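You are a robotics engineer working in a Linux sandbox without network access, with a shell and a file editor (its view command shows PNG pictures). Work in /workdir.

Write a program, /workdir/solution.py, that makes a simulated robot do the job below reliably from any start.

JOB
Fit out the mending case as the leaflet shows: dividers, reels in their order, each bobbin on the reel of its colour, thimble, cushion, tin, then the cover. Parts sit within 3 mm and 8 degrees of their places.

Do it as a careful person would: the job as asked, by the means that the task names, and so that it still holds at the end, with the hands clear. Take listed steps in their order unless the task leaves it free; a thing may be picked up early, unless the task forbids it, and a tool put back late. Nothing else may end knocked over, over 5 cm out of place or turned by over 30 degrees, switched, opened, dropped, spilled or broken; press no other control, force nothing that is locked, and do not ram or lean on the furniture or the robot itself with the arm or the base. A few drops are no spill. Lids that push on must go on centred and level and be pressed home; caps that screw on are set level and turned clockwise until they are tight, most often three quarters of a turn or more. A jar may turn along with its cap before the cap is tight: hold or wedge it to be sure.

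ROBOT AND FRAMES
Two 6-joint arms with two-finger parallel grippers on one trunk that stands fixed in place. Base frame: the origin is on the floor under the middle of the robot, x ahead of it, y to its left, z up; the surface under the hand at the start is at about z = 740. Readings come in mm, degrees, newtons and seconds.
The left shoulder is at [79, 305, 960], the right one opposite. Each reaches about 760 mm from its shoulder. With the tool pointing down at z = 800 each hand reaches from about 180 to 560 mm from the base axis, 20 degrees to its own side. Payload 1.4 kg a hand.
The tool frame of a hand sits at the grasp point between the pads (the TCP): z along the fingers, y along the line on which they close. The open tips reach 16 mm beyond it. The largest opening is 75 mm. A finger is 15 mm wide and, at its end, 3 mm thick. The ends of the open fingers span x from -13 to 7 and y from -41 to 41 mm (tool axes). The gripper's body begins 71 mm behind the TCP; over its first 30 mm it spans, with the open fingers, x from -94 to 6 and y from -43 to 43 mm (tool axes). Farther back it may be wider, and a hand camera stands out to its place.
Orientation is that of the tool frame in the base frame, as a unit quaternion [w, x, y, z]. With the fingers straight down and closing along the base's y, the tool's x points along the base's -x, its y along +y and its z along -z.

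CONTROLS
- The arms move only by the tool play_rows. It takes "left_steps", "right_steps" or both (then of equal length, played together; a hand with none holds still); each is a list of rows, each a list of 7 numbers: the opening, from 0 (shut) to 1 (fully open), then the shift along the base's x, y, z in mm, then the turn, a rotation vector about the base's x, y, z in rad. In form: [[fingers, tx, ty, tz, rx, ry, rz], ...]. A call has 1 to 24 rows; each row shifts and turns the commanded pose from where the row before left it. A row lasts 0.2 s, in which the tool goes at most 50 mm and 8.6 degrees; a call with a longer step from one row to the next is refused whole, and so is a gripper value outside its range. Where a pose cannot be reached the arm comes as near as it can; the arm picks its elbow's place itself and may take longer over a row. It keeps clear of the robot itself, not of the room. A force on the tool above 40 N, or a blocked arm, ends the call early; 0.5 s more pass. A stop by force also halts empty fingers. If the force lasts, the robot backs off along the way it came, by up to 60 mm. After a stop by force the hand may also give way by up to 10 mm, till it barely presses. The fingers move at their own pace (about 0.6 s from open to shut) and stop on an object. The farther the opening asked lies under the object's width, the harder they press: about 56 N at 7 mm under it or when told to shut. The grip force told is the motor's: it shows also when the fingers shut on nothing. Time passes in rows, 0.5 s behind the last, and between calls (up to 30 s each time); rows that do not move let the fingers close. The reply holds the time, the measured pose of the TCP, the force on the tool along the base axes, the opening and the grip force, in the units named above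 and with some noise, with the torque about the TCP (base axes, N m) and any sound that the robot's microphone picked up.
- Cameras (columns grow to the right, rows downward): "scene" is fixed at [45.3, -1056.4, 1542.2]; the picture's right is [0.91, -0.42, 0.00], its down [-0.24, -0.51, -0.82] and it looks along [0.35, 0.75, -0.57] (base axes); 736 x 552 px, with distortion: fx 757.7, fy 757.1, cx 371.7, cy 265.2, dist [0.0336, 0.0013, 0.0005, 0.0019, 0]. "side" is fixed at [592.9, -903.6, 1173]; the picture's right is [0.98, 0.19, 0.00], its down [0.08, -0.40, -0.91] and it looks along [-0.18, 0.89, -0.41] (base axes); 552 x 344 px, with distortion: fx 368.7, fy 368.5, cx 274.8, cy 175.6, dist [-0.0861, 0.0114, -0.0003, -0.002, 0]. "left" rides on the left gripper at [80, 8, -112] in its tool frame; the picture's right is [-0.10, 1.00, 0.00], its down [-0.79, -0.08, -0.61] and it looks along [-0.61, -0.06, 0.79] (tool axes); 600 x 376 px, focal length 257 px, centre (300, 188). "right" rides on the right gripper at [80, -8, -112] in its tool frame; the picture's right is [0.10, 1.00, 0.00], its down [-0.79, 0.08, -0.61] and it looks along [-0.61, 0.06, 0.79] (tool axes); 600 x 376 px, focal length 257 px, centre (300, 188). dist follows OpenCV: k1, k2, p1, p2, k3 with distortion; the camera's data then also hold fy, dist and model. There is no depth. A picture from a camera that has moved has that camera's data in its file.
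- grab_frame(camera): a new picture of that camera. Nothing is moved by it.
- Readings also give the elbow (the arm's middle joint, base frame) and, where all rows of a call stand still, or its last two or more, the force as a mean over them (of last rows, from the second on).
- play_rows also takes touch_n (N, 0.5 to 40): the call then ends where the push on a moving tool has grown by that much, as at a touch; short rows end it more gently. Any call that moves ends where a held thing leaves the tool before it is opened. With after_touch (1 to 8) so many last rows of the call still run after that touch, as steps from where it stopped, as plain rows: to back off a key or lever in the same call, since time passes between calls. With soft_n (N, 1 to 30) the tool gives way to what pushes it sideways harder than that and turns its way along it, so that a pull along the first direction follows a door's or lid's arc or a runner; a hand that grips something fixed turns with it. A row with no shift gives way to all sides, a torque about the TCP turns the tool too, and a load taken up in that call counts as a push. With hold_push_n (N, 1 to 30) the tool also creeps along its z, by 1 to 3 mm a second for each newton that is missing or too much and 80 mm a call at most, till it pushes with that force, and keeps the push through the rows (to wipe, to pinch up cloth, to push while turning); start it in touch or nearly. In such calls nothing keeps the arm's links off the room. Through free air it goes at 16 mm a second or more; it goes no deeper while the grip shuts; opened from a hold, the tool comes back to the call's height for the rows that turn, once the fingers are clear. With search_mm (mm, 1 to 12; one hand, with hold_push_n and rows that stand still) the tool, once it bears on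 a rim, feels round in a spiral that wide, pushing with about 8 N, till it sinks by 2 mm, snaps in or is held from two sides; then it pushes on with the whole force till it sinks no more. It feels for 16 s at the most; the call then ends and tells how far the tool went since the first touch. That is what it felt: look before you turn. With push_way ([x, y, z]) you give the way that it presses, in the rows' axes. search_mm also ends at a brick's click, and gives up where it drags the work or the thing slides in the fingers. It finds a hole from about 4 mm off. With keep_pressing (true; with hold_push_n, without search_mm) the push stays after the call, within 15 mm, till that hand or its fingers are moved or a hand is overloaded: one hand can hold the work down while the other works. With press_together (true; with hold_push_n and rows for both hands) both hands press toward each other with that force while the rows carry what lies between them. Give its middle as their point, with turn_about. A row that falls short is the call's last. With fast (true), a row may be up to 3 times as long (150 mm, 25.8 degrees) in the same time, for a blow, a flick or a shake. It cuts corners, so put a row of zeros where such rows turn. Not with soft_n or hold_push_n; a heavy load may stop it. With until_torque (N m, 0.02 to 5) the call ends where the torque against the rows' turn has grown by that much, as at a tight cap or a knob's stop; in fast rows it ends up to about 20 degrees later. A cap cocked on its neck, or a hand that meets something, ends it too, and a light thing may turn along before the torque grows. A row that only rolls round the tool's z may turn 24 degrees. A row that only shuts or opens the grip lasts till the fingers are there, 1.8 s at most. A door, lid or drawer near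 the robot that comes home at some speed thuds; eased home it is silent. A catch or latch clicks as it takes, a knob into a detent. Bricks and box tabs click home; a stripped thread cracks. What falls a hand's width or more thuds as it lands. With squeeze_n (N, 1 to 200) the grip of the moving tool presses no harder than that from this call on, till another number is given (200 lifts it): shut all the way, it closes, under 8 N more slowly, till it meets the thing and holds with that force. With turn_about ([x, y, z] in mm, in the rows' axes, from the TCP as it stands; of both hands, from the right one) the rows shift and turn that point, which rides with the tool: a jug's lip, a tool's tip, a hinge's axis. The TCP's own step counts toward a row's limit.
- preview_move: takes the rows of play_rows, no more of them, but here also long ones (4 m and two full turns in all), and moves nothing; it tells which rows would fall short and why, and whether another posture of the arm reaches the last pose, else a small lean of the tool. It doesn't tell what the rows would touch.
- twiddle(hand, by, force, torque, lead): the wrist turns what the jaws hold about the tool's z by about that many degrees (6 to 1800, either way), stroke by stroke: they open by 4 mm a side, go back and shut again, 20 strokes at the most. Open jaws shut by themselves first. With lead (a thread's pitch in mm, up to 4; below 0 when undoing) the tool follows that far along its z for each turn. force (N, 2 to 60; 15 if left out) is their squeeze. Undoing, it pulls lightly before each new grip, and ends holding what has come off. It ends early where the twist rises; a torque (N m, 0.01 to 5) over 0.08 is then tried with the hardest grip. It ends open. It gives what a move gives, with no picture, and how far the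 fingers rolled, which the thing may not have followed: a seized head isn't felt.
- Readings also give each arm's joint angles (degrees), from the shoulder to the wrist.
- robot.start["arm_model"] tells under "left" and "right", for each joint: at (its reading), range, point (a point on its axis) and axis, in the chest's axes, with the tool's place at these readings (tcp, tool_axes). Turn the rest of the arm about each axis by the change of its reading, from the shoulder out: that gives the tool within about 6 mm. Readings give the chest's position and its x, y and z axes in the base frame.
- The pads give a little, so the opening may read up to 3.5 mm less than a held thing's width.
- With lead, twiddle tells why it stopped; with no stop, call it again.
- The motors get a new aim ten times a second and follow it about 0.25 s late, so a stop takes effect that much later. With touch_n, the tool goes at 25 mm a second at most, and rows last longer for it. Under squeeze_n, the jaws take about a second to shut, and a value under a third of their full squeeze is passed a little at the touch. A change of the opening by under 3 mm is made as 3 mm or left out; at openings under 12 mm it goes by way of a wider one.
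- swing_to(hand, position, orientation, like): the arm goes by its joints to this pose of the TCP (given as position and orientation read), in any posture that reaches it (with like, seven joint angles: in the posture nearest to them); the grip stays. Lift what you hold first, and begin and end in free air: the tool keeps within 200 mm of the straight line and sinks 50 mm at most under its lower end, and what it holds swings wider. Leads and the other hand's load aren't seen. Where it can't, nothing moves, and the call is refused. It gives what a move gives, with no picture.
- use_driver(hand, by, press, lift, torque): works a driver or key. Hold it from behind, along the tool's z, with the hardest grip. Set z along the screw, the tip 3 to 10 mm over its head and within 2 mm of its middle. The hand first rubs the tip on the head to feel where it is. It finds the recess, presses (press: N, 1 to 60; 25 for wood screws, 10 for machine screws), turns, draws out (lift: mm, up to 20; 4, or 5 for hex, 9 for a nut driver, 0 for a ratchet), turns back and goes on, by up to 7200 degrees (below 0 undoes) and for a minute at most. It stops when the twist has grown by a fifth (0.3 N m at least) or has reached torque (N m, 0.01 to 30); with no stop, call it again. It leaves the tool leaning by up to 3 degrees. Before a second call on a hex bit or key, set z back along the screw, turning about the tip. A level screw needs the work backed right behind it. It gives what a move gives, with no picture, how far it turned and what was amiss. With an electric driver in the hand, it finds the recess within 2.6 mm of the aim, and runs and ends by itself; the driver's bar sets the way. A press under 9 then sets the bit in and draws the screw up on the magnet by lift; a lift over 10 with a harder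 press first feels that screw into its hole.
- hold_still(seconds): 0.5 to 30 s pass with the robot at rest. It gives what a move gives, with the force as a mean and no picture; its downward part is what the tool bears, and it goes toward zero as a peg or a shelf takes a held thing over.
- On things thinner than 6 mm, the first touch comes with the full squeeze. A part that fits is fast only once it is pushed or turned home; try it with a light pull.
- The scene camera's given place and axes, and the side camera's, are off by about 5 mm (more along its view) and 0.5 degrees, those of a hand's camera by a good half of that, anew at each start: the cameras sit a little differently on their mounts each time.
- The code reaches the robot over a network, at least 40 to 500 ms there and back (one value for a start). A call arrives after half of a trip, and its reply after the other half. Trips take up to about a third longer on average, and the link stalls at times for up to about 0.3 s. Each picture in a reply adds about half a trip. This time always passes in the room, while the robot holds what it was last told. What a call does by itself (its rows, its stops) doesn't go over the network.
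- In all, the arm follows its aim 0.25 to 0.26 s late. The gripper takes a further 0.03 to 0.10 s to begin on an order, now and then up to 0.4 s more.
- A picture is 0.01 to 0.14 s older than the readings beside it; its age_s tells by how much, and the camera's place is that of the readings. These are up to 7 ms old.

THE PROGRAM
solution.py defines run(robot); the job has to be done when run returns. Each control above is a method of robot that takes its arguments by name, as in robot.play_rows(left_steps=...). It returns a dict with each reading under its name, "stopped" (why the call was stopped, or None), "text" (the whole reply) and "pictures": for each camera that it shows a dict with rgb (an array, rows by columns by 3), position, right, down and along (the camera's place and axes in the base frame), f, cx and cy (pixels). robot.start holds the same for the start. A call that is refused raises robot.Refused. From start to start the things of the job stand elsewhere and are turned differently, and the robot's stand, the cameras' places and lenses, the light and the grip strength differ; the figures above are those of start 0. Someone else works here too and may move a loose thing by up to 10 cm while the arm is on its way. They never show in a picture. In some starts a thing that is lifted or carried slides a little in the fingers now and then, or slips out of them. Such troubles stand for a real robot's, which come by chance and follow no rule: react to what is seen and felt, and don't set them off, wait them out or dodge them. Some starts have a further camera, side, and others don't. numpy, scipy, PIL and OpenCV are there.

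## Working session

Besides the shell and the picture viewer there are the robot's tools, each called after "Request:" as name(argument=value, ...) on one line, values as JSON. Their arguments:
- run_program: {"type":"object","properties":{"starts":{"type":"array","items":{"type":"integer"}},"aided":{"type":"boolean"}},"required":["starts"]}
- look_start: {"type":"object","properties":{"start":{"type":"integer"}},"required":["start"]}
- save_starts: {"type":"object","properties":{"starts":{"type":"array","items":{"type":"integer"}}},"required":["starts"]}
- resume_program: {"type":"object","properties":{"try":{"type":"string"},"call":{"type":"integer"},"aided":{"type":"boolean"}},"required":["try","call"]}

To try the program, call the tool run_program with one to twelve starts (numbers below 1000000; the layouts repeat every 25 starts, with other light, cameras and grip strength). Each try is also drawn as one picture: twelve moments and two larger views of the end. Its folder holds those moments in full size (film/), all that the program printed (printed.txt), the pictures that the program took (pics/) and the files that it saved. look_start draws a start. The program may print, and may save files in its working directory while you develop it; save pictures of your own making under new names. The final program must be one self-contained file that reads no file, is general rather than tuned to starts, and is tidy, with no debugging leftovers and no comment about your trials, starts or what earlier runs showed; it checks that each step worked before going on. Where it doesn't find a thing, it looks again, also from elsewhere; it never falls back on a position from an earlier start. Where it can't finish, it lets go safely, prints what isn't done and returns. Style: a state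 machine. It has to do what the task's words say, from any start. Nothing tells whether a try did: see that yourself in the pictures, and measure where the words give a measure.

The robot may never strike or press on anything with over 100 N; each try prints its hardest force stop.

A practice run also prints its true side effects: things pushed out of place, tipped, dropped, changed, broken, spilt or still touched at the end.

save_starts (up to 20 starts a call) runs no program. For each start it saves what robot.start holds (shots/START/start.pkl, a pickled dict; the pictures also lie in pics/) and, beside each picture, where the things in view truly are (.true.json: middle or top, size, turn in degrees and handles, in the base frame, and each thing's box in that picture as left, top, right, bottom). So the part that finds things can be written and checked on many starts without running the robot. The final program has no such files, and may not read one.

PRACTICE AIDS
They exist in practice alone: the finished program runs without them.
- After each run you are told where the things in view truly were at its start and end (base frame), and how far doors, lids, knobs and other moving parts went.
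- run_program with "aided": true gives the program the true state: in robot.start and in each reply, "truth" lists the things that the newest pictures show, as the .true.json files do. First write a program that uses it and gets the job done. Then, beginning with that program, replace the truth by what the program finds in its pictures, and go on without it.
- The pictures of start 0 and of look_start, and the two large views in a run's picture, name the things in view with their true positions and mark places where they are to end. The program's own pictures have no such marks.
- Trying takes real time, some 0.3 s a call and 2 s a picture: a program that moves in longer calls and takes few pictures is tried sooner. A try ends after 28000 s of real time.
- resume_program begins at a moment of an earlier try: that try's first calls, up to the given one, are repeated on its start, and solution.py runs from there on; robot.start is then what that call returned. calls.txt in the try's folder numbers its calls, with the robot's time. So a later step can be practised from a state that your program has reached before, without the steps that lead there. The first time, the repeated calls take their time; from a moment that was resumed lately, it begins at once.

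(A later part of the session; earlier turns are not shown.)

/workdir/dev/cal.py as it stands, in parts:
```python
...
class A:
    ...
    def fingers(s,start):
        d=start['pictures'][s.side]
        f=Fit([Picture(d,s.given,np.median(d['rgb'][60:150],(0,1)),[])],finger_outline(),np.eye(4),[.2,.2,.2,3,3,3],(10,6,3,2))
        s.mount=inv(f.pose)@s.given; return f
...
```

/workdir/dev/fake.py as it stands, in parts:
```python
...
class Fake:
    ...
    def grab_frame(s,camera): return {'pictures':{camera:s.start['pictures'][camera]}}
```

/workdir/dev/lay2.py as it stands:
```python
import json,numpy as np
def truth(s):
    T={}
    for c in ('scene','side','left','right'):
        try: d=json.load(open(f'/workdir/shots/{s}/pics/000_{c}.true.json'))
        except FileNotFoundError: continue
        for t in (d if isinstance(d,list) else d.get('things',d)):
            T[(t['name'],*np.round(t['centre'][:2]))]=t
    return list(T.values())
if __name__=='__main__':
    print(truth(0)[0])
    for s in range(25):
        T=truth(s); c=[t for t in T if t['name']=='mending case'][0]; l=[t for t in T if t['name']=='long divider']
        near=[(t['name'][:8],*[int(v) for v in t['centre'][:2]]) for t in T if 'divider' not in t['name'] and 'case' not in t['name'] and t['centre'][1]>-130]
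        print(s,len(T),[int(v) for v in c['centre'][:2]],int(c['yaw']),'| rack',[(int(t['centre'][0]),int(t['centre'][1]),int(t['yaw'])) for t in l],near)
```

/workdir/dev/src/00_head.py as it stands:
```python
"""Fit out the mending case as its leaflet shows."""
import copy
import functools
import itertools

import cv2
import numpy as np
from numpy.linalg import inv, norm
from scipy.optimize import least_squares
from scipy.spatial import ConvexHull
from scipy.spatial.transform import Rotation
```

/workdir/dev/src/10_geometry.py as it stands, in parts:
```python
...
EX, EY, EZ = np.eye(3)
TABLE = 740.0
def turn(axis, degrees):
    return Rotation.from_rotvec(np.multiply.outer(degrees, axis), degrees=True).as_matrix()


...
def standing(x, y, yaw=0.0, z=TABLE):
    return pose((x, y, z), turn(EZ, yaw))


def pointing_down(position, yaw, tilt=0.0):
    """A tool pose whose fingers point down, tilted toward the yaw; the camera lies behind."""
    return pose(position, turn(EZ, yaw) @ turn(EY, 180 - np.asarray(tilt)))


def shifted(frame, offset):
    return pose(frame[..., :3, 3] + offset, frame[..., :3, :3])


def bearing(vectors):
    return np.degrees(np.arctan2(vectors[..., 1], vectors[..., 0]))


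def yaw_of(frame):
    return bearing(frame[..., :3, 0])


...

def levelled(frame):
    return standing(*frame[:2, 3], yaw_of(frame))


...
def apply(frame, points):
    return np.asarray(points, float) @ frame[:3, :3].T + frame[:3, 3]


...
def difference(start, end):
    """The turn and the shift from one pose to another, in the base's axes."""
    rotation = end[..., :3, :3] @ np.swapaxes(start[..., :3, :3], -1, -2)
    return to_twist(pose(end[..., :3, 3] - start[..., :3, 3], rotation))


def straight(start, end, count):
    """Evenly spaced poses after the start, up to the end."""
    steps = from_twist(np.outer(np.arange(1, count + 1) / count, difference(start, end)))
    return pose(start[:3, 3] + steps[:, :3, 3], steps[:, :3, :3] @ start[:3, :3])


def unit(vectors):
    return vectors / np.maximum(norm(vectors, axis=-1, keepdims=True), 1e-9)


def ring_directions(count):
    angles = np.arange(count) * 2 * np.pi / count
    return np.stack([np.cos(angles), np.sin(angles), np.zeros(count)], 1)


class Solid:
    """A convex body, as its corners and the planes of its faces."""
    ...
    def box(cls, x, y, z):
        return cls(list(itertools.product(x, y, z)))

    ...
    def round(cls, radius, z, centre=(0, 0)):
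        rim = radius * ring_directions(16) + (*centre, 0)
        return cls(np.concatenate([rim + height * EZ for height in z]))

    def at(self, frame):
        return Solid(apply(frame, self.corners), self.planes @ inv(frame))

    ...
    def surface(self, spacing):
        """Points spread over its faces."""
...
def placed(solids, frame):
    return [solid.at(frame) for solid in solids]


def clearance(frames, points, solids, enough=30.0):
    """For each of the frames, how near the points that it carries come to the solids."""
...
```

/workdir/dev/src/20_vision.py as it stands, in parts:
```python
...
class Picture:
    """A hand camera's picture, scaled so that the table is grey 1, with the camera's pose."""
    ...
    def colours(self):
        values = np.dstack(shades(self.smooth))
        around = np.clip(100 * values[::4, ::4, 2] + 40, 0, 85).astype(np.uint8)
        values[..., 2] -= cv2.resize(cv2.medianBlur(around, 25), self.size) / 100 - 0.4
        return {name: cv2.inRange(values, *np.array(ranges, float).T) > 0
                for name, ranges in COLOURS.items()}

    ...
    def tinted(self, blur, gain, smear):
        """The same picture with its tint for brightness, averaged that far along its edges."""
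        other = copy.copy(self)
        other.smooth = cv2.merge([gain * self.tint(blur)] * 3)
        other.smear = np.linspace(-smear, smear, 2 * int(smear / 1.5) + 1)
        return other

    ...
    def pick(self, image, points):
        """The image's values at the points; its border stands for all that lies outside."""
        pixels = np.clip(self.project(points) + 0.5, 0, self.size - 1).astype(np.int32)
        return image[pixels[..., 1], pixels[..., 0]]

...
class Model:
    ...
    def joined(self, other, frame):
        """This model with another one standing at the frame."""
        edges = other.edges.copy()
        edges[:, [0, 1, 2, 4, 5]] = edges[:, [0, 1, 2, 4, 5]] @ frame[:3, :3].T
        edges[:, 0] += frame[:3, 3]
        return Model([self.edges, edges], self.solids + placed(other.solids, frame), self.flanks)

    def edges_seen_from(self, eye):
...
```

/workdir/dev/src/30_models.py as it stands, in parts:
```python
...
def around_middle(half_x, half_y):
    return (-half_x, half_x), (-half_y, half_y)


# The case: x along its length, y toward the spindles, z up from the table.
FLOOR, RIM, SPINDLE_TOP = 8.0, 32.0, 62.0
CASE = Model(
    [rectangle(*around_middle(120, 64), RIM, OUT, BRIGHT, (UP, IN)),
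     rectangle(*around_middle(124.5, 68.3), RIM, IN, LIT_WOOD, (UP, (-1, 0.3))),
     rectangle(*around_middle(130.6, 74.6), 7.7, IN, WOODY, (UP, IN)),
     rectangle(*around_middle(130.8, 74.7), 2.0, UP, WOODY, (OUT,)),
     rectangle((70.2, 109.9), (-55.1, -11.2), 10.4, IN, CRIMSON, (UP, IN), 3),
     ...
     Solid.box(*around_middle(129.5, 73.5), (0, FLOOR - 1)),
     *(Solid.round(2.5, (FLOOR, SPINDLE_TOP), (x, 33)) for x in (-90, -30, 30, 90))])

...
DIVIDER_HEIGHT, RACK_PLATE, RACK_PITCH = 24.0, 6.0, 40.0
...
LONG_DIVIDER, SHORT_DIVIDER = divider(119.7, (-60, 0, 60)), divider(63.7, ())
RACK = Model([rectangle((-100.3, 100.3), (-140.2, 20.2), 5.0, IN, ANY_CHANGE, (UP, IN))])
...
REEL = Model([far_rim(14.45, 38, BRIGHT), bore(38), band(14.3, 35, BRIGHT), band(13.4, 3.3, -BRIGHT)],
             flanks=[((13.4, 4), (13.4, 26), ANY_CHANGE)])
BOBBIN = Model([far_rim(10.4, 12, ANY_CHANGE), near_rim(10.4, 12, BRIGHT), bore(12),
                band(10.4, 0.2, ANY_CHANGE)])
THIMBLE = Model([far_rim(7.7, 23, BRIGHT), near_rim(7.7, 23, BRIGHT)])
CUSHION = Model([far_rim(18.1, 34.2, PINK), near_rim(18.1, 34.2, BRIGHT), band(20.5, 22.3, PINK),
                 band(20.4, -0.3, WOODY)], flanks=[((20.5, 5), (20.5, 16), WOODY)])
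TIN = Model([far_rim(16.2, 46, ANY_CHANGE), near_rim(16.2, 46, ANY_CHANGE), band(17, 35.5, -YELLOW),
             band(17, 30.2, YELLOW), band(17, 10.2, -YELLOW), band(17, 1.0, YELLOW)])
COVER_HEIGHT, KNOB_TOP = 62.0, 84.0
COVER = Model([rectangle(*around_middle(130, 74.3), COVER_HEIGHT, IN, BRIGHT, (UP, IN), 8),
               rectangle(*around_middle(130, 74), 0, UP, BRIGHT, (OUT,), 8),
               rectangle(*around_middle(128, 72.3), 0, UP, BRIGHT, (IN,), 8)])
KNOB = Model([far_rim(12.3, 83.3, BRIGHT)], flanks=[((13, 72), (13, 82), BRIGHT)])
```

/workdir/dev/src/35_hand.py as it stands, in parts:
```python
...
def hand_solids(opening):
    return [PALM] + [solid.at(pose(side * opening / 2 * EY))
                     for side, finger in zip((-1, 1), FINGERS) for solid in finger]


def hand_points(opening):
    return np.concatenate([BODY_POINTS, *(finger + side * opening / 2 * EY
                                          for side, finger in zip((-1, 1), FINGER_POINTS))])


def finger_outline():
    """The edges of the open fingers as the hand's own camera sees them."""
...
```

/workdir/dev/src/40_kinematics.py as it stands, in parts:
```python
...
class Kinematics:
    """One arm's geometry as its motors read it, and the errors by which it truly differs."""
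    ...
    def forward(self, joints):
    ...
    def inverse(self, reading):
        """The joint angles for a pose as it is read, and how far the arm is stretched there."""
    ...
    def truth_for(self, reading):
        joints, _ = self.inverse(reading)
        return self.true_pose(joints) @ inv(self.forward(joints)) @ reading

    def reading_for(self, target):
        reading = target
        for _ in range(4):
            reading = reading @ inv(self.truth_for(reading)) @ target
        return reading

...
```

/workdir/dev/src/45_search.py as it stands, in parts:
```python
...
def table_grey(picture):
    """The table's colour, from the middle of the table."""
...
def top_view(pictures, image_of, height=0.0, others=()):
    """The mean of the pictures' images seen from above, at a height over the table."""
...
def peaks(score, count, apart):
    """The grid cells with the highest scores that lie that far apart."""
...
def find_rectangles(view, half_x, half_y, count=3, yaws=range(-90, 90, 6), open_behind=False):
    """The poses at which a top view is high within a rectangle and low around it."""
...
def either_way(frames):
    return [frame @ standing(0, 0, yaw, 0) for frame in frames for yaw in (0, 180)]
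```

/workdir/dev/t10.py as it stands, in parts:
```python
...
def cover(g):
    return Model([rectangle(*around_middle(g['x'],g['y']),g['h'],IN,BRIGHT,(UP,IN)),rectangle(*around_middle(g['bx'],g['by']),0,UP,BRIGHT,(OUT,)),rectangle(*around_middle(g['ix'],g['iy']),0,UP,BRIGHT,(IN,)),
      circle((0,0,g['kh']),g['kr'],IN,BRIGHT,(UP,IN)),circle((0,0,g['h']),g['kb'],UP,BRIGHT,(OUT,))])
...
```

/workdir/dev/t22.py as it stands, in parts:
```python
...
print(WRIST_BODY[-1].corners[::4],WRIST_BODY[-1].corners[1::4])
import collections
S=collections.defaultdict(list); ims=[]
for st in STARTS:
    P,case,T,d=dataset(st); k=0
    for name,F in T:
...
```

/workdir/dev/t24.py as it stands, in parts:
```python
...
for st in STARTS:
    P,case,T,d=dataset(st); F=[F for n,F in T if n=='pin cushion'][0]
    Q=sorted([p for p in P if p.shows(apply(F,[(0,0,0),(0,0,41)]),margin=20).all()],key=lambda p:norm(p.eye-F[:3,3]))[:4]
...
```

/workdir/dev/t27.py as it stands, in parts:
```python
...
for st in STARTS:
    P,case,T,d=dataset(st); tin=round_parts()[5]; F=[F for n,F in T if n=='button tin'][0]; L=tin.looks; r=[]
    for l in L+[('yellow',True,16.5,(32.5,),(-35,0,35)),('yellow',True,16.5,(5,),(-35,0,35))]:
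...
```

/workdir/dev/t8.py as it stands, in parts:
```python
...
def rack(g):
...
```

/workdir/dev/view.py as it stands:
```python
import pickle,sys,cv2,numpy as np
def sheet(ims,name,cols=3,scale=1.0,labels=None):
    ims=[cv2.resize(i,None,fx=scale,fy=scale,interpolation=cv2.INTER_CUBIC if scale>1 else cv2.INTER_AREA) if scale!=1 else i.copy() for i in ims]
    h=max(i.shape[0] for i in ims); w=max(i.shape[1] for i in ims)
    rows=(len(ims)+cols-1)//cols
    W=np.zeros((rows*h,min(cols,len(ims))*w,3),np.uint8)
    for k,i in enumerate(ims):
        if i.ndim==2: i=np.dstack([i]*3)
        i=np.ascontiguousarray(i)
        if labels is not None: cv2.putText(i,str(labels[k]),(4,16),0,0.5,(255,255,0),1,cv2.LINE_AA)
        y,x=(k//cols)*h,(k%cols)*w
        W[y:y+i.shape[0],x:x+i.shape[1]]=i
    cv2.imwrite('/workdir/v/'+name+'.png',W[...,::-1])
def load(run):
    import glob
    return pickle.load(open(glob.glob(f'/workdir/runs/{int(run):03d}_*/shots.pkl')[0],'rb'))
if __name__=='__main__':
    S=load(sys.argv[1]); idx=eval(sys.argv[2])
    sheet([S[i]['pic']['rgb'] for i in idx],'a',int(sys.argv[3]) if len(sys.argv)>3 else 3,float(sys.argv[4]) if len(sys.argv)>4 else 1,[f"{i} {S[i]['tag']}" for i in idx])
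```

```bash
cd /workdir/dev; mkdir -p old; cp -r src old/src_ctx3; cat > src/47_things.py <<'EOF'
# ---------------------------------------------------------------- finding and following things

NEAR, WIDE = (6, 3, 2), (16, 10, 6, 3, 2)
PINCH = np.array([1.0, 0.0, 12.0])


def pinches(places, tilts, lowest):
    """Tool poses that pinch at the places (x, y, z, yaw), with the fingertips no lower than that."""
    x, y, z, yaw, tilt = np.array([(*place, tilt) for place in places for tilt in tilts]).T
    z = np.maximum(z, lowest + 4 * np.cos(np.radians(tilt)) + 5 * np.abs(np.sin(np.radians(tilt))))
    grips = pointing_down(np.c_[x, y, z], yaw, tilt) @ pose(-PINCH)
    return grips[clearance(grips, BODY_POINTS, [Solid.box(*around_middle(500, 500), (-99, 0))]) > 3]


class Thing:
    """Something on the table or in a holder: the rack, the case or a hand.

    Its pose is None for as long as its place isn't known.
    """

    model, solids = None, ()
    spread, least_support, least_count = (0.3, 0.3, 3, 6, 6, 1), 0.6, 30

    def __init__(self, name):
        self.name, self.holder, self.local = name, None, None

    @property
    def pose(self):
        if self.holder is None:
            return self.local
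        return None if self.holder.pose is None else self.holder.pose @ self.local

    def put(self, frame, holder=None):
        self.holder, self.local = holder, frame if holder is None else inv(holder.pose) @ frame

    def shape(self):
        return [] if self.pose is None else placed(self.solids, self.pose)

    def fit(self, picture, guess, others, reaches, spread=None):
        return Fit([picture], self.model, guess, spread or self.spread, reaches, others)

    def sound(self, fit, picture, others):
        """Whether the fit is good enough to be believed."""
        return fit.support > self.least_support and fit.count > self.least_count

    def follow(self, picture, others):
        """Measure it anew where it was, if it is still there."""
        guess = self.pose if self.holder else levelled(self.pose)
        for reaches in (NEAR, WIDE):
            fit = self.fit(picture, guess, others, reaches)
            if self.sound(fit, picture, others):
                self.put(fit.pose, self.holder)
                return fit
        return None

    def find(self, pictures, others):
        """Look for it all over the pictures."""
        fits = []
        for guess in self.guesses(pictures, others):
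            corners = apply(guess, np.concatenate([solid.corners for solid in self.solids]))
            views = sorted(pictures, key=lambda picture: norm(picture.eye - guess[:3, 3])
                           / (picture.pick(picture.open_view(others), corners).mean() + 0.01) ** 2)
            for picture in views[:3]:
                fit = self.fit(picture, guess, others, WIDE)
                if self.sound(fit, picture, others):
                    fits.append(fit)
        if fits:
            self.put(max(fits, key=lambda fit: fit.count * fit.support ** 4).pose)
        return bool(fits)


class Case(Thing):
    model = CASE
    solids = [Solid.box(*around_middle(131, 75), (0, FLOOR)),
              *(Solid.box((-126, 126), (side * 64, side * 70), (0, RIM)) for side in (-1, 1)),
              *(Solid.box((side * 120, side * 126), (-70, 70), (0, RIM)) for side in (-1, 1)),
              *(Solid.round(3, (0, SPINDLE_TOP), (x, 33)) for x in SPINDLES),
              Solid.round(11, (0, 20), (-90, -33)), Solid.round(6.5, (0, 34), (-90, -33)),
              Solid.round(24.7, (0, 15), (-30, -33)), Solid.round(21.2, (0, 15), (30, -33))]
    spread, least_support, least_count = (1, 1, 3, 6, 6, 3), 0.68, 50
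    half_size, width, opening, squeeze = (131, 75), 6.0, 24.0, 200
    grips = pinches([*itertools.product(SPINDLES, (-67, 67), [0], (0, 180)),
                     *itertools.product((-123, 123), (-33, 33), [0], (-90, 90))],
                    (-15, 0, 15, 30, 45), 18)

    def guesses(self, pictures, others):
        return either_way(find_rectangles(top_view(pictures, wood_map, 16, others), 133, 78))


class Rack(Thing):
    solids = [Solid.box((-101, 101), (-141, 21), (0, RACK_PLATE + 6))]
    least_support, least_count = 0.55, 50

    def __init__(self, name, dividers):
        super().__init__(name)
        self.dividers = dividers
        for k, part in enumerate(dividers):
            part.holder, part.local = self, pose((0, -k * RACK_PITCH, RACK_PLATE))

    @property
    def model(self):
        model = RACK
        for part in self.dividers:
            model = model.joined(part.model, part.local) if part.holder is self else model
        return model

    def guesses(self, pictures, others):
        middles = find_rectangles(top_view(pictures, wood_map, 8, others), 102, 82)
        return [middle @ pose(60 * EY) for middle in either_way(middles)]


class Leaflet(Thing):
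    solids = [Solid([(x, y, z) for x, z in ((-3, 0), (149, 268), (230, 0)) for y in (-218, 218)])]

    def find(self, pictures, others):
        view = top_view(pictures, paper_map, 0, others) * (GRID[..., 0] > 500)
        strips = find_rectangles(view, 9, 213, 1, np.arange(-15, 15.1, 1.5), open_behind=True)
        if strips:
            self.put(strips[0] @ pose(-9 * EX))
        return bool(strips)


class Part(Thing):
    """A thing that goes into the case.

    seat is its place there, and entry how far over that it begins to engage. turns are the ways
    round that it may be taken; contacts are the points that must line up; offsets (x, y, yaw) are
    tried one after the other when it catches; press is how far it is pushed beyond its seat.
    """

    turns = standing(0, 0, np.array([0, 180]), 0)
    squeeze, press, steepest_seating = 200, 1.5, 31
    offsets = ((0, 0, 0), (0, 0, 0), (1.5, 0, 0), (-1.5, 0, 0), (0, 1.5, 0), (0, -1.5, 0))

    def __init__(self, name, seat, entry):
        super().__init__(name)
        self.seat, self.entry = seat, entry

    @property
    def opening(self):
        return self.width + 20

    def fit_in_hand(self, picture, guess, others):
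        """Its pose as the hand's camera sees it; the guess, if it doesn't show well."""
        fit = self.fit(picture, guess, others, (8, 4, 2), self.spread_in_hand)
        return fit.pose if fit.support > 0.4 else guess


class Divider(Part):
    width, press, least_count = 4.0, 6.0, 12
    spread, spread_in_hand = (0.3, 0.3, 3, 5, 5, 1), (0.3, 1, 1, 3, 2, 1)

    def __init__(self, name, model, half_length, held_at, seat):
        super().__init__(name, seat, RIM - FLOOR)
        self.model = model
        self.solids = [Solid.box(*around_middle(half_length, 2), (0, DIVIDER_HEIGHT))]
        self.contacts = np.outer((-half_length, half_length), EX)
        self.grips = pinches([(held_at, 0, 0, 0)], range(-15, 31, 5), 9)


class Cover(Part):
    model = COVER
    solids = [Solid.box(*around_middle(130, 74.5), (0, COVER_HEIGHT)),
              Solid.round(13, (COVER_HEIGHT, KNOB_TOP))]
    least_support, least_count = 0.25, 8
    half_size, width, press, steepest_seating = (130, 74.5), 26.0, 10.0, 46
    spread_in_hand = (0.5, 0.5, 2, 0.7, 0.7, 0.7)
    contacts = np.array(list(itertools.product((-128, 128), (-72, 72), [0])))
    grips = pinches([(0, 0, 76, yaw) for yaw in range(0, 180, 10)], range(10, 71, 5), 0)
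    offsets = ((0, 0, 0), (0, 0, 1), (0, 0, -1), (0, 0, 0), (2.5, 0, 0), (-2.5, 0, 0),
               (0, 2.5, 0), (0, -2.5, 0), (0, 0, 2), (0, 0, -2))

    def contrast(self, pictures, frames, others):
        """How much greener the pictures are inside its outline than outside, for each frame."""
        contrast = np.zeros(len(frames))
        for picture in pictures:
            tint = np.where(picture.open_view(others), picture.tint(1.5), np.nan)
            for k, frame in enumerate(frames):
                edges = COVER.edges_seen_from(apply(inv(frame), picture.eye))
                inner, outer = (picture.pick(tint, apply(frame, edges[:, 0] + way * edges[:, 2]))
                                for way in (7, -7))
                contrast[k] += np.nansum((inner - outer) * (np.abs(inner - outer) < 0.11))
        return contrast

    def find(self, pictures, others):
        knobs = top_view(pictures, knob_map, KNOB_TOP - 8, others)
        frames = [standing(*GRID[cell][:2], yaw)
                  for cell in peaks(knobs - 0.01, 4, 30) for yaw in range(0, 180, 2)]
        contrast = self.contrast(pictures, frames, others)
        if contrast.max(initial=0) > 1.2 * len(pictures) ** 0.6:
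            self.put(frames[np.argmax(contrast)])
        return self.pose is not None

    def fit(self, picture, guess, others, reaches, spread=None):
        spread = spread or self.spread
        knob = Fit([picture.tinted(0.7, 6, 1.5)], KNOB, guess, (0.01, 0.01, 0.01, *spread[3:]),
                   reaches, others, 0.05)
        if knob.support > 0.35:
            guess, spread = knob.pose, (*spread[:3], 0.7, 0.7, 0.3)
        return Fit([picture.tinted(1.3, 15, 12)], COVER, guess, spread,
                   np.maximum(reaches, 3), others, 0.03)

    def sound(self, fit, picture, others):
        return (super().sound(fit, picture, others)
                and self.contrast([picture], [fit.pose], others)[0] > 0.3)


class RoundPart(Part):
    """A part that stands on a round foot; looks are the colours of its top and up its side."""

    spread, least_support, least_count = (0.2, 0.2, 0.01, 6, 6, 0.7), 0.5, 8
    spread_in_hand, squeeze = (0.3, 1, 0.01, 2, 1, 1), 25
    turns = standing(0, 0, np.arange(0, 360, 15), 0)
    contacts = np.zeros((1, 3))

    def __init__(self, name, kind, top_colour, side_colours, place):
        super().__init__(name, pose(place), kind.entry)
        self.model, radius, height = kind.model, kind.radius, kind.height
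        self.half_size, self.width = (radius, radius), 2 * radius
        self.solids = [Solid.round(radius + 0.3, (0, height))]
        self.grips = pinches([(0, 0, kind.held_at, 0)], (*range(5, 51, 5), 53), 2.5)
        self.looks = [(top_colour, True, 0.55 * radius, (height,), range(0, 360, 60)),
                      (top_colour, False, radius + 5, (height,), range(100, 261, 40)),
                      (top_colour, False, radius + 6, (0,), range(-80, 81, 40)),
                      *((colour, True, 0.95 * radius, z, (-35, 0, 35)) for colour, z in side_colours)]

    def likeness(self, picture, places, others):
        """How well its colours are met at each of the places, and how well these are seen."""
        toward = unit((picture.eye - places) * (1, 1, 0))
        open_view = picture.open_view(others)
        slant = norm((picture.eye - places)[:, :2], axis=1) / (picture.eye[2] - places[:, 2])
        score, seen = 1.0, np.clip(slant / 0.1 - 1.5, 0, 1)
        for colour, wanted, radius, heights, angles in self.looks:
            points = np.array([places + radius * toward @ turn(EZ, angle) + z * EZ
                               for z in heights for angle in angles])
            shown = picture.pick(open_view, points)
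            met = shown & (picture.pick(picture.colours[colour], points) == wanted)
            score, seen = score * met.sum(0) / np.maximum(shown.sum(0), 1), seen * shown.mean(0)
        return score, seen

    def guesses(self, pictures, others):
        total = np.zeros((2, *GRID.shape[:2]))
        for picture in pictures:
            near = norm(GRID - picture.eye, axis=2) < 480
            near[near] = picture.pick(picture.open_view(others), GRID[near])
            score, seen = self.likeness(picture, GRID[near], others)
            total[:, near] += score * seen, seen
        return [pose(GRID[cell]) for cell in peaks(total[0] / (total[1] + 0.4) - 0.2, 2, 20)]

    def sound(self, fit, picture, others):
        score, seen = self.likeness(picture, fit.pose[None, :3, 3], others)
        return super().sound(fit, picture, others) and (score[0] > 0.3 or seen[0] < 0.2)


def parts_by_the_leaflet():
    """The parts in the order in which they go in, each with its place in the case."""
    kind = collections.namedtuple("Kind", "model radius height held_at entry")
    reel, bobbin = kind(REEL, 14.3, 38, 22, 54), kind(BOBBIN, 10.3, 12, 6, 16)
    threads = [*zip(("red", "blue", "green", "black"), SPINDLES)]
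    return [
        Divider("long divider", LONG_DIVIDER, 119.7, 0, pose(FLOOR * EZ)),
        *(Divider(f"short divider {k}", SHORT_DIVIDER, 63.7, -33, standing(x, 0, 90, FLOOR))
          for k, x in enumerate((-60, 0, 60), 1)),
        *(RoundPart(f"{colour} reel", reel, "white", [(colour, (8, 16, 24))], (x, 33, FLOOR))
          for colour, x in threads),
        *(RoundPart(f"{colour} bobbin", bobbin, colour, [(colour, (5,))], (x, 33, FLOOR + 38))
          for colour, x in threads),
        RoundPart("thimble", kind(THIMBLE, 9, 23, 12, 14), "shiny", [("steel", (4, 10))],
                  (-90, -33, 20)),
        RoundPart("cushion", kind(CUSHION, 20.5, 36, 17, 7), "pink", [("wood", (5, 11))],
                  (-30, -33, FLOOR)),
        RoundPart("tin", kind(TIN, 17, 46, 28, 7), "shiny", [("yellow", (3, 6, 31.5))],
                  (30, -33, FLOOR)),
        Cover("cover", pose(FLOOR * EZ), RIM - FLOOR)]
EOF
python - <<'EOF'
import re
p='/workdir/dev/src/30_models.py'; s=open(p).read()
s=s.replace("FLOOR, RIM, SPINDLE_TOP = 8.0, 32.0, 62.0\n","FLOOR, RIM, SPINDLE_TOP, SPINDLES = 8.0, 32.0, 62.0, (-90, -30, 30, 90)\n").replace("for x in (-90, -30, 30, 90))])","for x in SPINDLES)])")
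open(p,'w').write(s)
p='/workdir/dev/src/00_head.py'; s=open(p).read()
s=s.replace("import copy\n","import collections\nimport copy\nimport enum\n")
open(p,'w').write(s)
p='/workdir/dev/src/10_geometry.py'; s=open(p).read()
s=s.replace('''def levelled(frame):''','''def tilt_of(tools):
    """How far the fingers are tilted away from the camera's side."""
    return np.degrees(np.arcsin(-tools[..., 2, 0]))


def levelled(frame):''')
open(p,'w').write(s)
EOF
cat > src/50_arm.py <<'EOF'
# ---------------------------------------------------------------- the arms

ROWS_PER_CALL, ROW_SHIFT, ROW_TURN = 24, 46.0, 8.0


class Setback(Exception):
    """A step did not go as planned."""


class Link:
    """The robot, with its newest readings."""

    def __init__(self, robot):
        self.robot, self.readings = robot, robot.start

    def call(self, control, **arguments):
        try:
            self.readings = getattr(self.robot, control)(**arguments)
        except self.robot.Refused as refusal:
            raise Setback(f"{control} was refused: {refusal}") from refusal
        return self.readings


class Arm:
    """An arm with its gripper and camera. Poses are true ones unless they are called readings."""

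    def __init__(self, link, side):
        self.link, self.side = link, side
        self.sign = 1 if side == "left" else -1
        self.kinematics = Kinematics(self.sign)
        self.opening, self.load, self.grey = FULL_OPENING, None, None
        self.rest = pointing_down((250, 450 * self.sign, 950), 35 * self.sign)
        view = link.readings["pictures"][side]
        axes = Rotation.from_matrix(np.transpose([view["right"], view["down"], view["along"]]))
        self.mount = inv(self.reading) @ pose(view["position"], axes.as_matrix())

    def sensed(self, name):
        return np.array(self.link.readings[f"{self.side}_{name}"], float)

    @property
    def reading(self):
        w, x, y, z = self.sensed("orientation")
        return pose(self.sensed("position"), Rotation.from_quat([x, y, z, w]).as_matrix())

    @property
    def pose(self):
        return self.kinematics.truth_for(self.reading)

    @property
    def width(self):
        return float(self.sensed("width"))

    def reach_to(self, points):
        return norm((points - self.kinematics.shoulder)[..., :2], axis=-1)

    def snap(self):
        self.link.call("hold_still", seconds=0.5)
        return self.link.robot.grab_frame(camera=self.side)["pictures"][self.side]

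    def find_fingers(self):
        """Set the camera's place on the hand by where it sees the open fingers."""
        view = self.snap()
        picture = Picture(view, self.mount, np.median(view["rgb"][60:150], (0, 1)), [])
        fit = Fit([picture], finger_outline(), np.eye(4), (0.2, 0.2, 0.2, 3, 3, 3), (10, 6, 3, 2))
        if fit.support > 0.6:
            self.mount = inv(fit.pose) @ self.mount
        return fit.support > 0.6

    def look(self):
        view = self.snap()
        tool, (joints, _) = self.pose, self.kinematics.inverse(self.reading)
        if self.grey is None:
            self.grey = table_grey(Picture(view, tool @ self.mount, 1.0, []))
        hand = placed(hand_solids(self.width), tool)
        return Picture(view, tool @ self.mount, self.grey, hand, joints)

    def play(self, steps, **options):
        """Play steps, each a turn in degrees and a shift."""
        rows = [[self.opening / FULL_OPENING, *step[3:].tolist(), *np.radians(step[:3]).tolist()]
                for step in np.atleast_2d(steps)]
        for first in range(0, len(rows), ROWS_PER_CALL):
            options[f"{self.side}_steps"] = rows[first:first + ROWS_PER_CALL]
            stopped = self.link.call("play_rows", **options)["stopped"]
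            if stopped:
                raise Setback(f"the {self.side} hand was stopped: {stopped}")

    def follow(self, readings):
        readings = np.concatenate([[self.reading], readings])
        self.play(difference(readings[:-1], readings[1:]))

    def glide(self, target, step=30.0):
        """Go straight to the target, in steps no longer than that."""
        way = difference(self.pose, target)
        count = int(max(norm(way[3:]) / step, norm(way[:3]) / ROW_TURN * 1.1)) + 1
        self.follow(self.kinematics.reading_for(straight(self.pose, target, count)))

    def settle(self, target, shift, twist, tries=3):
        """Make up for the joints' friction until the tool is that near the target."""
        for _ in range(tries):
            off = difference(self.pose, target)
            if norm(off[3:]) > shift or norm(off[:3]) > twist:
                self.glide(target, 10)

    def set_jaws(self, opening, **options):
        self.opening = float(np.clip(opening, 0, FULL_OPENING))
        self.play(np.zeros(6), **options)

    def room(self, tools, obstacles):
        """How much room the hand and its load have at each of these poses."""
        points = [hand_points(max(self.opening, self.width))]
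        if self.load:
            points += [apply(self.load.local, solid.surface(10)) for solid in self.load.solids]
        return clearance(tools, np.concatenate(points), obstacles)

    def raised(self, tool, rise):
        """The pose so much higher, and nearer to the shoulder where the reach demands it."""
        inward = unit((self.kinematics.shoulder - tool[:3, 3]) * (1, 1, 0))
        poses = shifted(tool, rise * EZ + np.outer(np.arange(0, rise + 1, 5), inward))
        return poses[np.argmax(np.minimum(self.kinematics.slack(poses), 0))]

    def arc(self, start, end):
        """The readings on the way from one pose to another with every joint turning evenly."""
        ends = self.kinematics.reading_for(np.array([start, end]))
        (first, last), _ = self.kinematics.inverse(ends)
        for count in itertools.count(1):
            path = self.kinematics.forward(np.linspace(first, last, count + 1))
            steps = difference(path[:-1], path[1:])
            if (norm(steps[:, 3:], axis=1).max() < ROW_SHIFT
                    and norm(steps[:, :3], axis=1).max() < ROW_TURN):
                return path[1:]

    def route(self, target, obstacles):
        """The readings on the lowest way to the target that keeps clear of the obstacles."""
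        start = self.pose
        needed = min(22, *(self.room([start, target], obstacles) - 1.5))
        middle = pointing_down((330, 230 * self.sign, 940), 0, 10)
        rises = sorted(itertools.product(range(0, 151, 30), repeat=2), key=sum)
        for by_way_of, (first, last) in itertools.product(([], [middle]), rises):
            stops = [self.raised(start, first), *by_way_of, self.raised(target, last)]
            legs = [self.arc(*pair) for pair in itertools.pairwise(stops)]
            if first:
                legs.insert(0, self.kinematics.reading_for(straight(start, stops[0], first // 30)))
            if last:
                legs.append(self.kinematics.reading_for(straight(stops[-1], target, last // 30)))
            path = np.concatenate(legs)
            tools = np.concatenate([[start], self.kinematics.truth_for(path)])
            if all(self.room(straight(a, b, 3), obstacles).min() >= needed
                   for a, b in itertools.pairwise(tools)):
                return path
        raise Setback(f"the {self.side} hand has no free way")

    def travel(self, target, obstacles):
        self.follow(self.route(target, obstacles))

    def viewpoint(self, point, obstacles, swivel=0.0, tilt=0.0, distance=260.0):
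        """The pose nearest to the wished one that shows the point above the fingertips."""
        wishes = np.array(list(itertools.product(range(-30, 31, 15), range(-10, 46, 5),
                                                 range(0, 301, 20))))
        wishes = wishes[np.argsort(np.abs(wishes - (0, tilt, 0)) @ (0.7, 1, 0.3), kind="stable")]
        yaws = bearing(point - self.kinematics.shoulder) + swivel + wishes[:, 0]
        ahead = self.mount[:3, 3] + np.outer(distance + wishes[:, 2], turn(EY, -15) @ EZ)
        tools = pointing_down(point, yaws, wishes[:, 1]) @ pose(-ahead)
        for tool in tools[self.kinematics.slack(tools) > 3]:
            if self.room(tool, obstacles)[0] > 20:
                return tool
        raise Setback(f"the {self.side} hand has nowhere to look from")
EOF
cat > src/60_bench.py <<'EOF'
# ---------------------------------------------------------------- the bench, and plans on it

ROBOT = [Solid.box((-200, 168), (-435, 435), (785, 852)),
         *(Solid.round(55, (850, 1000), (60, y)) for y in (-300, 300))]
TABLE_TOP = Solid.box((150, 1100), (-800, 800), (TABLE - 100, TABLE))
UNSEEN_THINGS = Solid.box((150, 1100), (-800, 800), (TABLE - 100, TABLE + 90))
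UNSEEN_LEAFLET = Solid.box((0, 400), (-700, 700), (0, 400)).at(pose((575, 0, TABLE), turn(EY, 30)))
LETTING_GO, HOVER = 10.0, 25.0

# A part's way from its pose with a grip to a target: a seat in the case's frame, or a free spot.
Move = collections.namedtuple("Move", "cost arm part source grip target seating")
# The case's way over the table, with the hand on one of its walls.
Pull = collections.namedtuple("Pull", "cost arm grip path")


def strain(arm, points):
    """How far the points lie outside of where the arm works with its fingers nearly upright."""
    reach = arm.reach_to(points)
    return np.maximum(reach - 525, 0) + 3 * np.maximum(260 - reach, 0)


def gaps(frames, half_size, points):
    """How far each of the points lies outside a rectangle at each of the frames."""
    local = (points[:, :2] - frames[..., None, :2, 3]) @ frames[..., :2, :2]
    return norm(np.maximum(np.abs(local) - half_size, 0), axis=-1)


def outline(thing):
    """Points that are spread over a thing's footprint."""
    corners = np.concatenate([solid.corners for solid in thing.shape()])[:, :2]
    flat = Solid([(*corner, z) for corner in corners for z in (0, 1)])
    return flat.surface(14)[:, :2]


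class Bench:
    """What is known of the things, and the plans that follow from it."""

    def __init__(self, arms):
        self.arms, self.parts = arms, parts_by_the_leaflet()
        self.case, self.leaflet = Case("case"), Leaflet("leaflet")
        self.rack = Rack("rack", [part for part in self.parts if isinstance(part, Divider)])
        self.cover = self.parts[-1]
        self.things = [self.case, self.leaflet, self.rack, *self.parts]
        self.area = None

    def left_to_do(self):
        return [part for part in self.parts if part.holder is not self.case]

    def missing(self):
        """The things whose place isn't known, those first that are easiest to tell apart."""
        things = [thing for thing in self.things if thing.local is None]
        return sorted(things, key=lambda thing: (
            thing is self.cover, -thing.width if isinstance(thing, RoundPart) else -np.inf))

    def on_table(self):
        return [thing for thing in self.things if thing.holder is None]

    def mark_area(self):
        """All that lies between the things is table."""
        self.area = ConvexHull(np.concatenate([outline(thing) for thing in self.on_table()]))

    def within_area(self, frames, half_size):
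        corners = np.array(list(itertools.product(*around_middle(*half_size), [0], [1])))
        points = (frames @ corners.T)[:, :2]
        return (self.area.equations[:, :2] @ points + self.area.equations[:, 2:] < 0).all((1, 2))

    def shapes(self, *but):
        return [solid for thing in self.things if thing not in but for solid in thing.shape()]

    def screens(self, thing):
        """The solids that may hide the thing from a camera."""
        held = [part for part in self.parts if part.holder is thing is self.rack]
        return self.shapes(thing, self.cover, *held)

    def obstacles(self, arm):
        unseen = [UNSEEN_THINGS] if self.missing() else []
        if self.leaflet.pose is None:
            unseen.append(UNSEEN_LEAFLET)
        return [*ROBOT, TABLE_TOP, *unseen, *self.shapes(arm.load)]

    def effort(self, arm, tools, rise, opening, solids):
        """What it costs the arm to come down to each of these poses; infinite where it can't."""
        slack = arm.kinematics.slack(np.array([tools, shifted(tools, rise * EZ)]).reshape(-1, 4, 4))
        slack, tools = slack.reshape(2, *tools.shape[:-2]).min(0), tools
        cost, able = np.full(slack.shape, np.inf), slack > 2
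        if able.any():
            room = clearance(tools[able], hand_points(opening), ROBOT + solids, 9.0)
            roll = arm.kinematics.inverse(tools[able])[0][:, 5]
            cost[able] = np.where(room > 1.2, 5 * (9 - room) + np.maximum(15 - slack[able], 0)
                                  + 0.1 * np.abs(roll), np.inf)
        return cost

    def plan_move(self, part, source, spot=None, case=None):
        """The best move of a part to a free spot, or else to its seat in a case at that pose."""
        seating, case = spot is None, self.case.pose if case is None else case
        target = part.seat if seating else spot
        there = self.shapes(part)
        if seating:
            there = [solid for thing in self.things if self.case in (thing, thing.holder)
                     for solid in placed(thing.shape(), case @ inv(self.case.pose))]
        moves = []
        for arm in self.arms:
            if arm.load is part:
                grips, take = inv(part.local)[None], np.zeros((1, 1))
            elif arm.load or part.holder in self.arms:
                continue
            else:
                grips = part.grips[(tilt_of(part.grips) < part.steepest_seating) | (not seating)]
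                take = self.effort(arm, source @ part.turns[:, None] @ grips, HOVER, part.opening,
                                   self.shapes(part) + placed(part.solids, source))
                grips, take = grips[np.isfinite(take).any(0)], take[:, np.isfinite(take).any(0)]
            if len(grips):
                places = (case if seating else np.eye(4)) @ target @ part.turns[:, None] @ grips
                leave = self.effort(arm, places, HOVER + seating * part.entry,
                                    part.width + LETTING_GO, there)
                total = take.min(0) + leave.min(0) + 0.5 * np.abs(tilt_of(grips) - 14)
                k = np.argmin(total)
                moves.append(Move(total[k], arm, part, source @ part.turns[np.argmin(take[:, k])],
                                  grips[k], target @ part.turns[np.argmin(leave[:, k])], seating))
        return min((move for move in moves if np.isfinite(move.cost)), key=lambda move: move.cost,
                   default=None)

    def plan_stopover(self, part, case_path):
        """A move to a free spot off the case's path, from which the part can reach its seat."""
        yaws = range(0, 180, 15) if part is self.cover else [0]
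        x, y, yaw = np.array([*itertools.product(range(240, 760, 20), range(-560, 561, 20), yaws)]).T
        spots = pose(np.c_[x, y, np.full(len(x), TABLE)], turn(EZ, yaw))
        spots = spots[self.within_area(spots, part.half_size)]
        taken = [outline(thing) for thing in self.on_table() if thing is not part]
        sweep = np.c_[outline(self.case), np.full(len(outline(self.case)), TABLE)]
        taken += [apply(frame @ inv(self.case.pose), sweep)[:, :2] for frame in case_path[::-3]]
        room = np.min([gaps(spots, part.half_size, points).min(1) for points in taken], 0)
        spots, room = spots[room > 18], room[room > 18]
        places, source = spots[:, :3, 3], part.pose[:3, 3]
        seat = (case_path[-1] @ part.seat)[:3, 3]
        cost = (np.min([strain(arm, places) + strain(arm, seat) for arm in self.arms], 0)
                + np.min([strain(arm, places) + strain(arm, source) for arm in self.arms], 0)
                + 0.25 * norm(places - source, axis=1) + 1.5 * np.maximum(50 - room, 0))
        for _ in range(min(25, len(spots))):
            spot = spots[np.argmin(cost)]
            move = self.plan_move(part, part.pose, spot)
            if move and self.plan_move(part, spot, case=case_path[-1]):
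                return move
            cost += 60 * (norm(places - spot[:3, 3], axis=1) < 30)
            cost[(spots == spot).all((1, 2))] = np.inf
        raise Setback(f"there is no spot to put the {part.name} on")

    def in_the_way(self, paths, things):
        """For each path of the case, whether it comes too near each of the things."""
        ways = []
        for thing in things:
            gap = gaps(paths, self.case.half_size, outline(thing)).min(-1)
            ways.append(gap.min(-1) < np.minimum(20, gap[..., 0] - 2))
        return np.reshape(ways, (len(things), *paths.shape[:-3]))

    def loose_parts(self):
        return [thing for thing in self.on_table() if isinstance(thing, RoundPart)]

    def plan_station(self):
        """Where the case is best fitted out: within easy reach, and with little to be moved."""
        start = levelled(self.case.pose)
        x, y, yaw = np.array([(*start[:2, 3], 0), *itertools.product(
            range(340, 541, 20), range(-140, 161, 20), range(-60, 61, 15))]).T
        stations = pose(np.c_[x, y, np.full(len(x), TABLE)], turn(EZ, yaw + yaw_of(start)))
        paths = np.array([[start, *straight(start, station, 8)] for station in stations])
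        loose = self.loose_parts()
        fixed = [thing for thing in self.on_table() if thing not in (self.case, *loose)]
        cost = (120 + 0.3 * norm(stations[:, :3, 3] - start[:3, 3], axis=1) + 1.5 * np.abs(yaw)
                + 45 * self.in_the_way(paths, loose).sum(0))
        cost[self.in_the_way(paths, fixed).any(0) | ~self.within_area(stations, (105, 50))] = np.inf
        cost[0] = 0
        for part in self.left_to_do():
            seats = (stations @ part.seat)[:, :3, 3]
            strains = [strain(arm, seats) for arm in self.arms]
            nearer = np.argmin([arm.reach_to(part.pose[:3, 3]) for arm in self.arms])
            cost += np.minimum(strains[nearer], strains[1 - nearer] + 45)
            cost[np.min(strains, 0) > 70] = np.inf
        dividers = [part for part in self.left_to_do() if isinstance(part, Divider)]
        for k in np.argsort(cost)[:np.isfinite(cost).sum()]:
            trials = stations[k] @ pose(np.array([(0, 0, 0)] if k == 0 else 12 * ring_directions(4)))
            if all(self.plan_move(part, part.pose, case=trial)
                   for part in dividers[::-1] for trial in trials):
                if k == 0:
                    return None
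                count = int(norm(difference(start, stations[k]) * (2, 2, 2, 1, 1, 1)) / 12) + 1
                return np.array([start, *straight(start, stations[k], count)])
        raise Setback("there is no place for the case within reach")

    def plan_pull(self, path):
        """The grip on a wall that takes the case farthest along the path with the least twist."""
        case, pulls = self.case, []
        contents = [part for part in self.parts if part.holder is case]
        way = unit(apply(inv(path[0]), path[-1, :3, 3]))
        lever = np.abs(np.cross(case.grips[:, :3, 3], way)[:, 2])
        for arm in self.arms:
            if arm.load:
                continue
            first = self.effort(arm, path[0] @ case.grips, HOVER, case.opening, self.shapes())
            for k in np.flatnonzero(np.isfinite(first)):
                along = self.effort(arm, path @ case.grips[k], 0, case.opening,
                                    self.shapes(case, *contents))
                count = np.argmax(np.r_[np.isinf(along), True])
                if count > min(2, len(path) - 1):
                    cost = (first[k] + along[:count].max() + 0.4 * lever[k]
                            + 0.3 * abs(tilt_of(case.grips[k]) - 14)
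                            + (count < len(path)) * (40 + 8 * (len(path) - count)))
                    pulls.append(Pull(cost, arm, case.grips[k], path[:count]))
        if not pulls:
            raise Setback("no hand can take hold of the case")
        return min(pulls, key=lambda pull: pull.cost)
EOF
cat > t30.py <<'EOF'
"""planner dry run on the 25 layouts"""
from lib import *
from lay2 import truth
import time,sys
COV={0:(670,280,66,745,-149,-4.5),1:(720,352,141,772,-143,-4.5),6:(720,400,100,715,12,0),8:(725,405,128,823,-18,-3),11:(728,277,151,766,-127,4.5),13:(656,424,0,718,90,0),17:(800,283,71,841,-177,0)}
class R: Refused=Exception
def make(s):
    R.start=pickle.load(open(f'/workdir/shots/{s}/start.pkl','rb')); link=Link(R); arms=[Arm(link,'right'),Arm(link,'left')]; b=Bench(arms); T=truth(s)
    nm={'mending case':'case','long divider':'rack','pin cushion':'cushion','button tin':'tin'}
    for t in T:
        n=nm.get(t['name'],t['name'].replace('cotton ',''))
        for th in b.things:
            if th.name==n: th.put(standing(*t['centre'][:2],t['yaw']))
    if s in COV: c=COV[s]
    else:
        r=b.rack.pose[:2,3]; c=(r[0]+215,r[1]+20,100,max(max(t['centre'][0] for t in T)+75,b.case.pose[0,3]+170),-50,0)
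    b.cover.put(standing(*c[:3])); b.leaflet.put(standing(*c[3:])); b.mark_area(); return b
def draw(b,img,col):
    for th in b.on_table():
        h=cv2.convexHull(((np.array([700,900])-outline(th)[:,::-1])/4*16).astype(np.int32)); cv2.polylines(img,[h],True,col,1,cv2.LINE_AA,4)
if __name__=='__main__':
  ims=[]
  for s in eval(sys.argv[1]):
    b=make(s); t=time.time(); out=[]; img=np.zeros((180,340,3),np.uint8); draw(b,img,(255,255,255)); shown=False
    try:
      for it in range(40):
        if not b.left_to_do(): break
        path=b.plan_station()
        if path is not None:
            L=b.loose_parts(); ob=[p for p,w in zip(L,b.in_the_way(path,L)) if w]
            if ob: m=b.plan_stopover(ob[0],path); m.part.put(m.target); out.append(f'clear {m.part.name} {m.arm.side[0]}{tilt_of(m.grip):.0f}')
            else: p=b.plan_pull(path); d=difference(p.path[0],p.path[-1]); b.case.put(p.path[-1]); out.append(f'PULL {p.arm.side[0]} {p.grip[:2,3].round()} t{tilt_of(p.grip):.0f} {d[2:5].round()} -> {b.case.pose[:2,3].round()} {len(p.path)}/{len(path)}')
            continue
        if not shown: draw(b,img,(0,255,0)); shown=True
        part=b.left_to_do()[0]; m=b.plan_move(part,part.pose) or b.plan_stopover(part,b.case.pose[None])
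        if m.seating: part.put(b.case.pose@m.target,b.case)
        else: part.put(m.target)
        if part is b.cover and not m.seating: draw(b,img,(255,0,0))
        out.append(f"{'' if m.seating else '~'}{part.name[:1]}{part.name.split()[-1][:2]}:{m.arm.side[0]}{tilt_of(m.grip):.0f}/{m.cost:.0f}")
    except Setback as e: out.append('SETBACK '+str(e))
    print(s,round(time.time()-t),' '.join(out),flush=True); ims.append(img)
  sheet(ims,'a',5,1,eval(sys.argv[1]))
EOF
time python t30.py "[0,1,17]"
```

```text
0 35 clear thimble l15 PULL r [123. -31.] t15 [   0. -106.   30.] -> [460. -20.] 11/11 ldi:l15/52 s1:l30/95 s2:l10/82 s3:l10/82 rre:r25/25 bre:r15/18 gre:r25/26 bre:r15/19 rbo:r25/42 ~bbo:r40/14 bbo:r15/35 gbo:r15/36 bbo:r15/36 tth:l25/24 SETBACK there is no spot to put the cushion on
1 31 ldi:l20/59 s1:l25/61 s2:l25/61 s3:l25/60 rre:r15/21 bre:r15/20 gre:r20/23 bre:l15/20 rbo:r15/35 ~bbo:r35/11 bbo:r15/35 gbo:r20/39 bbo:l20/39 tth:r25/28 SETBACK there is no spot to put the cushion on
17 43 clear red reel r15 clear red bobbin r15 clear green bobbin l20 clear tin r15 PULL l [123.  41.] t45 [   0. -212.   13.] -> [480. -20.] 19/19 ldi:l30/59 s1:l25/57 s2:l25/56 s3:l25/55 rre:r15/20 bre:r15/19 gre:r15/19 bre:r25/24 rbo:r15/35 ~bbo:r35/11 bbo:r15/36 gbo:l15/35 bbo:r25/42 tth:r15/17 SETBACK there is no spot to put the cushion on
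real	1m51.028s
user	1m31.694s
sys	0m22.348s
```

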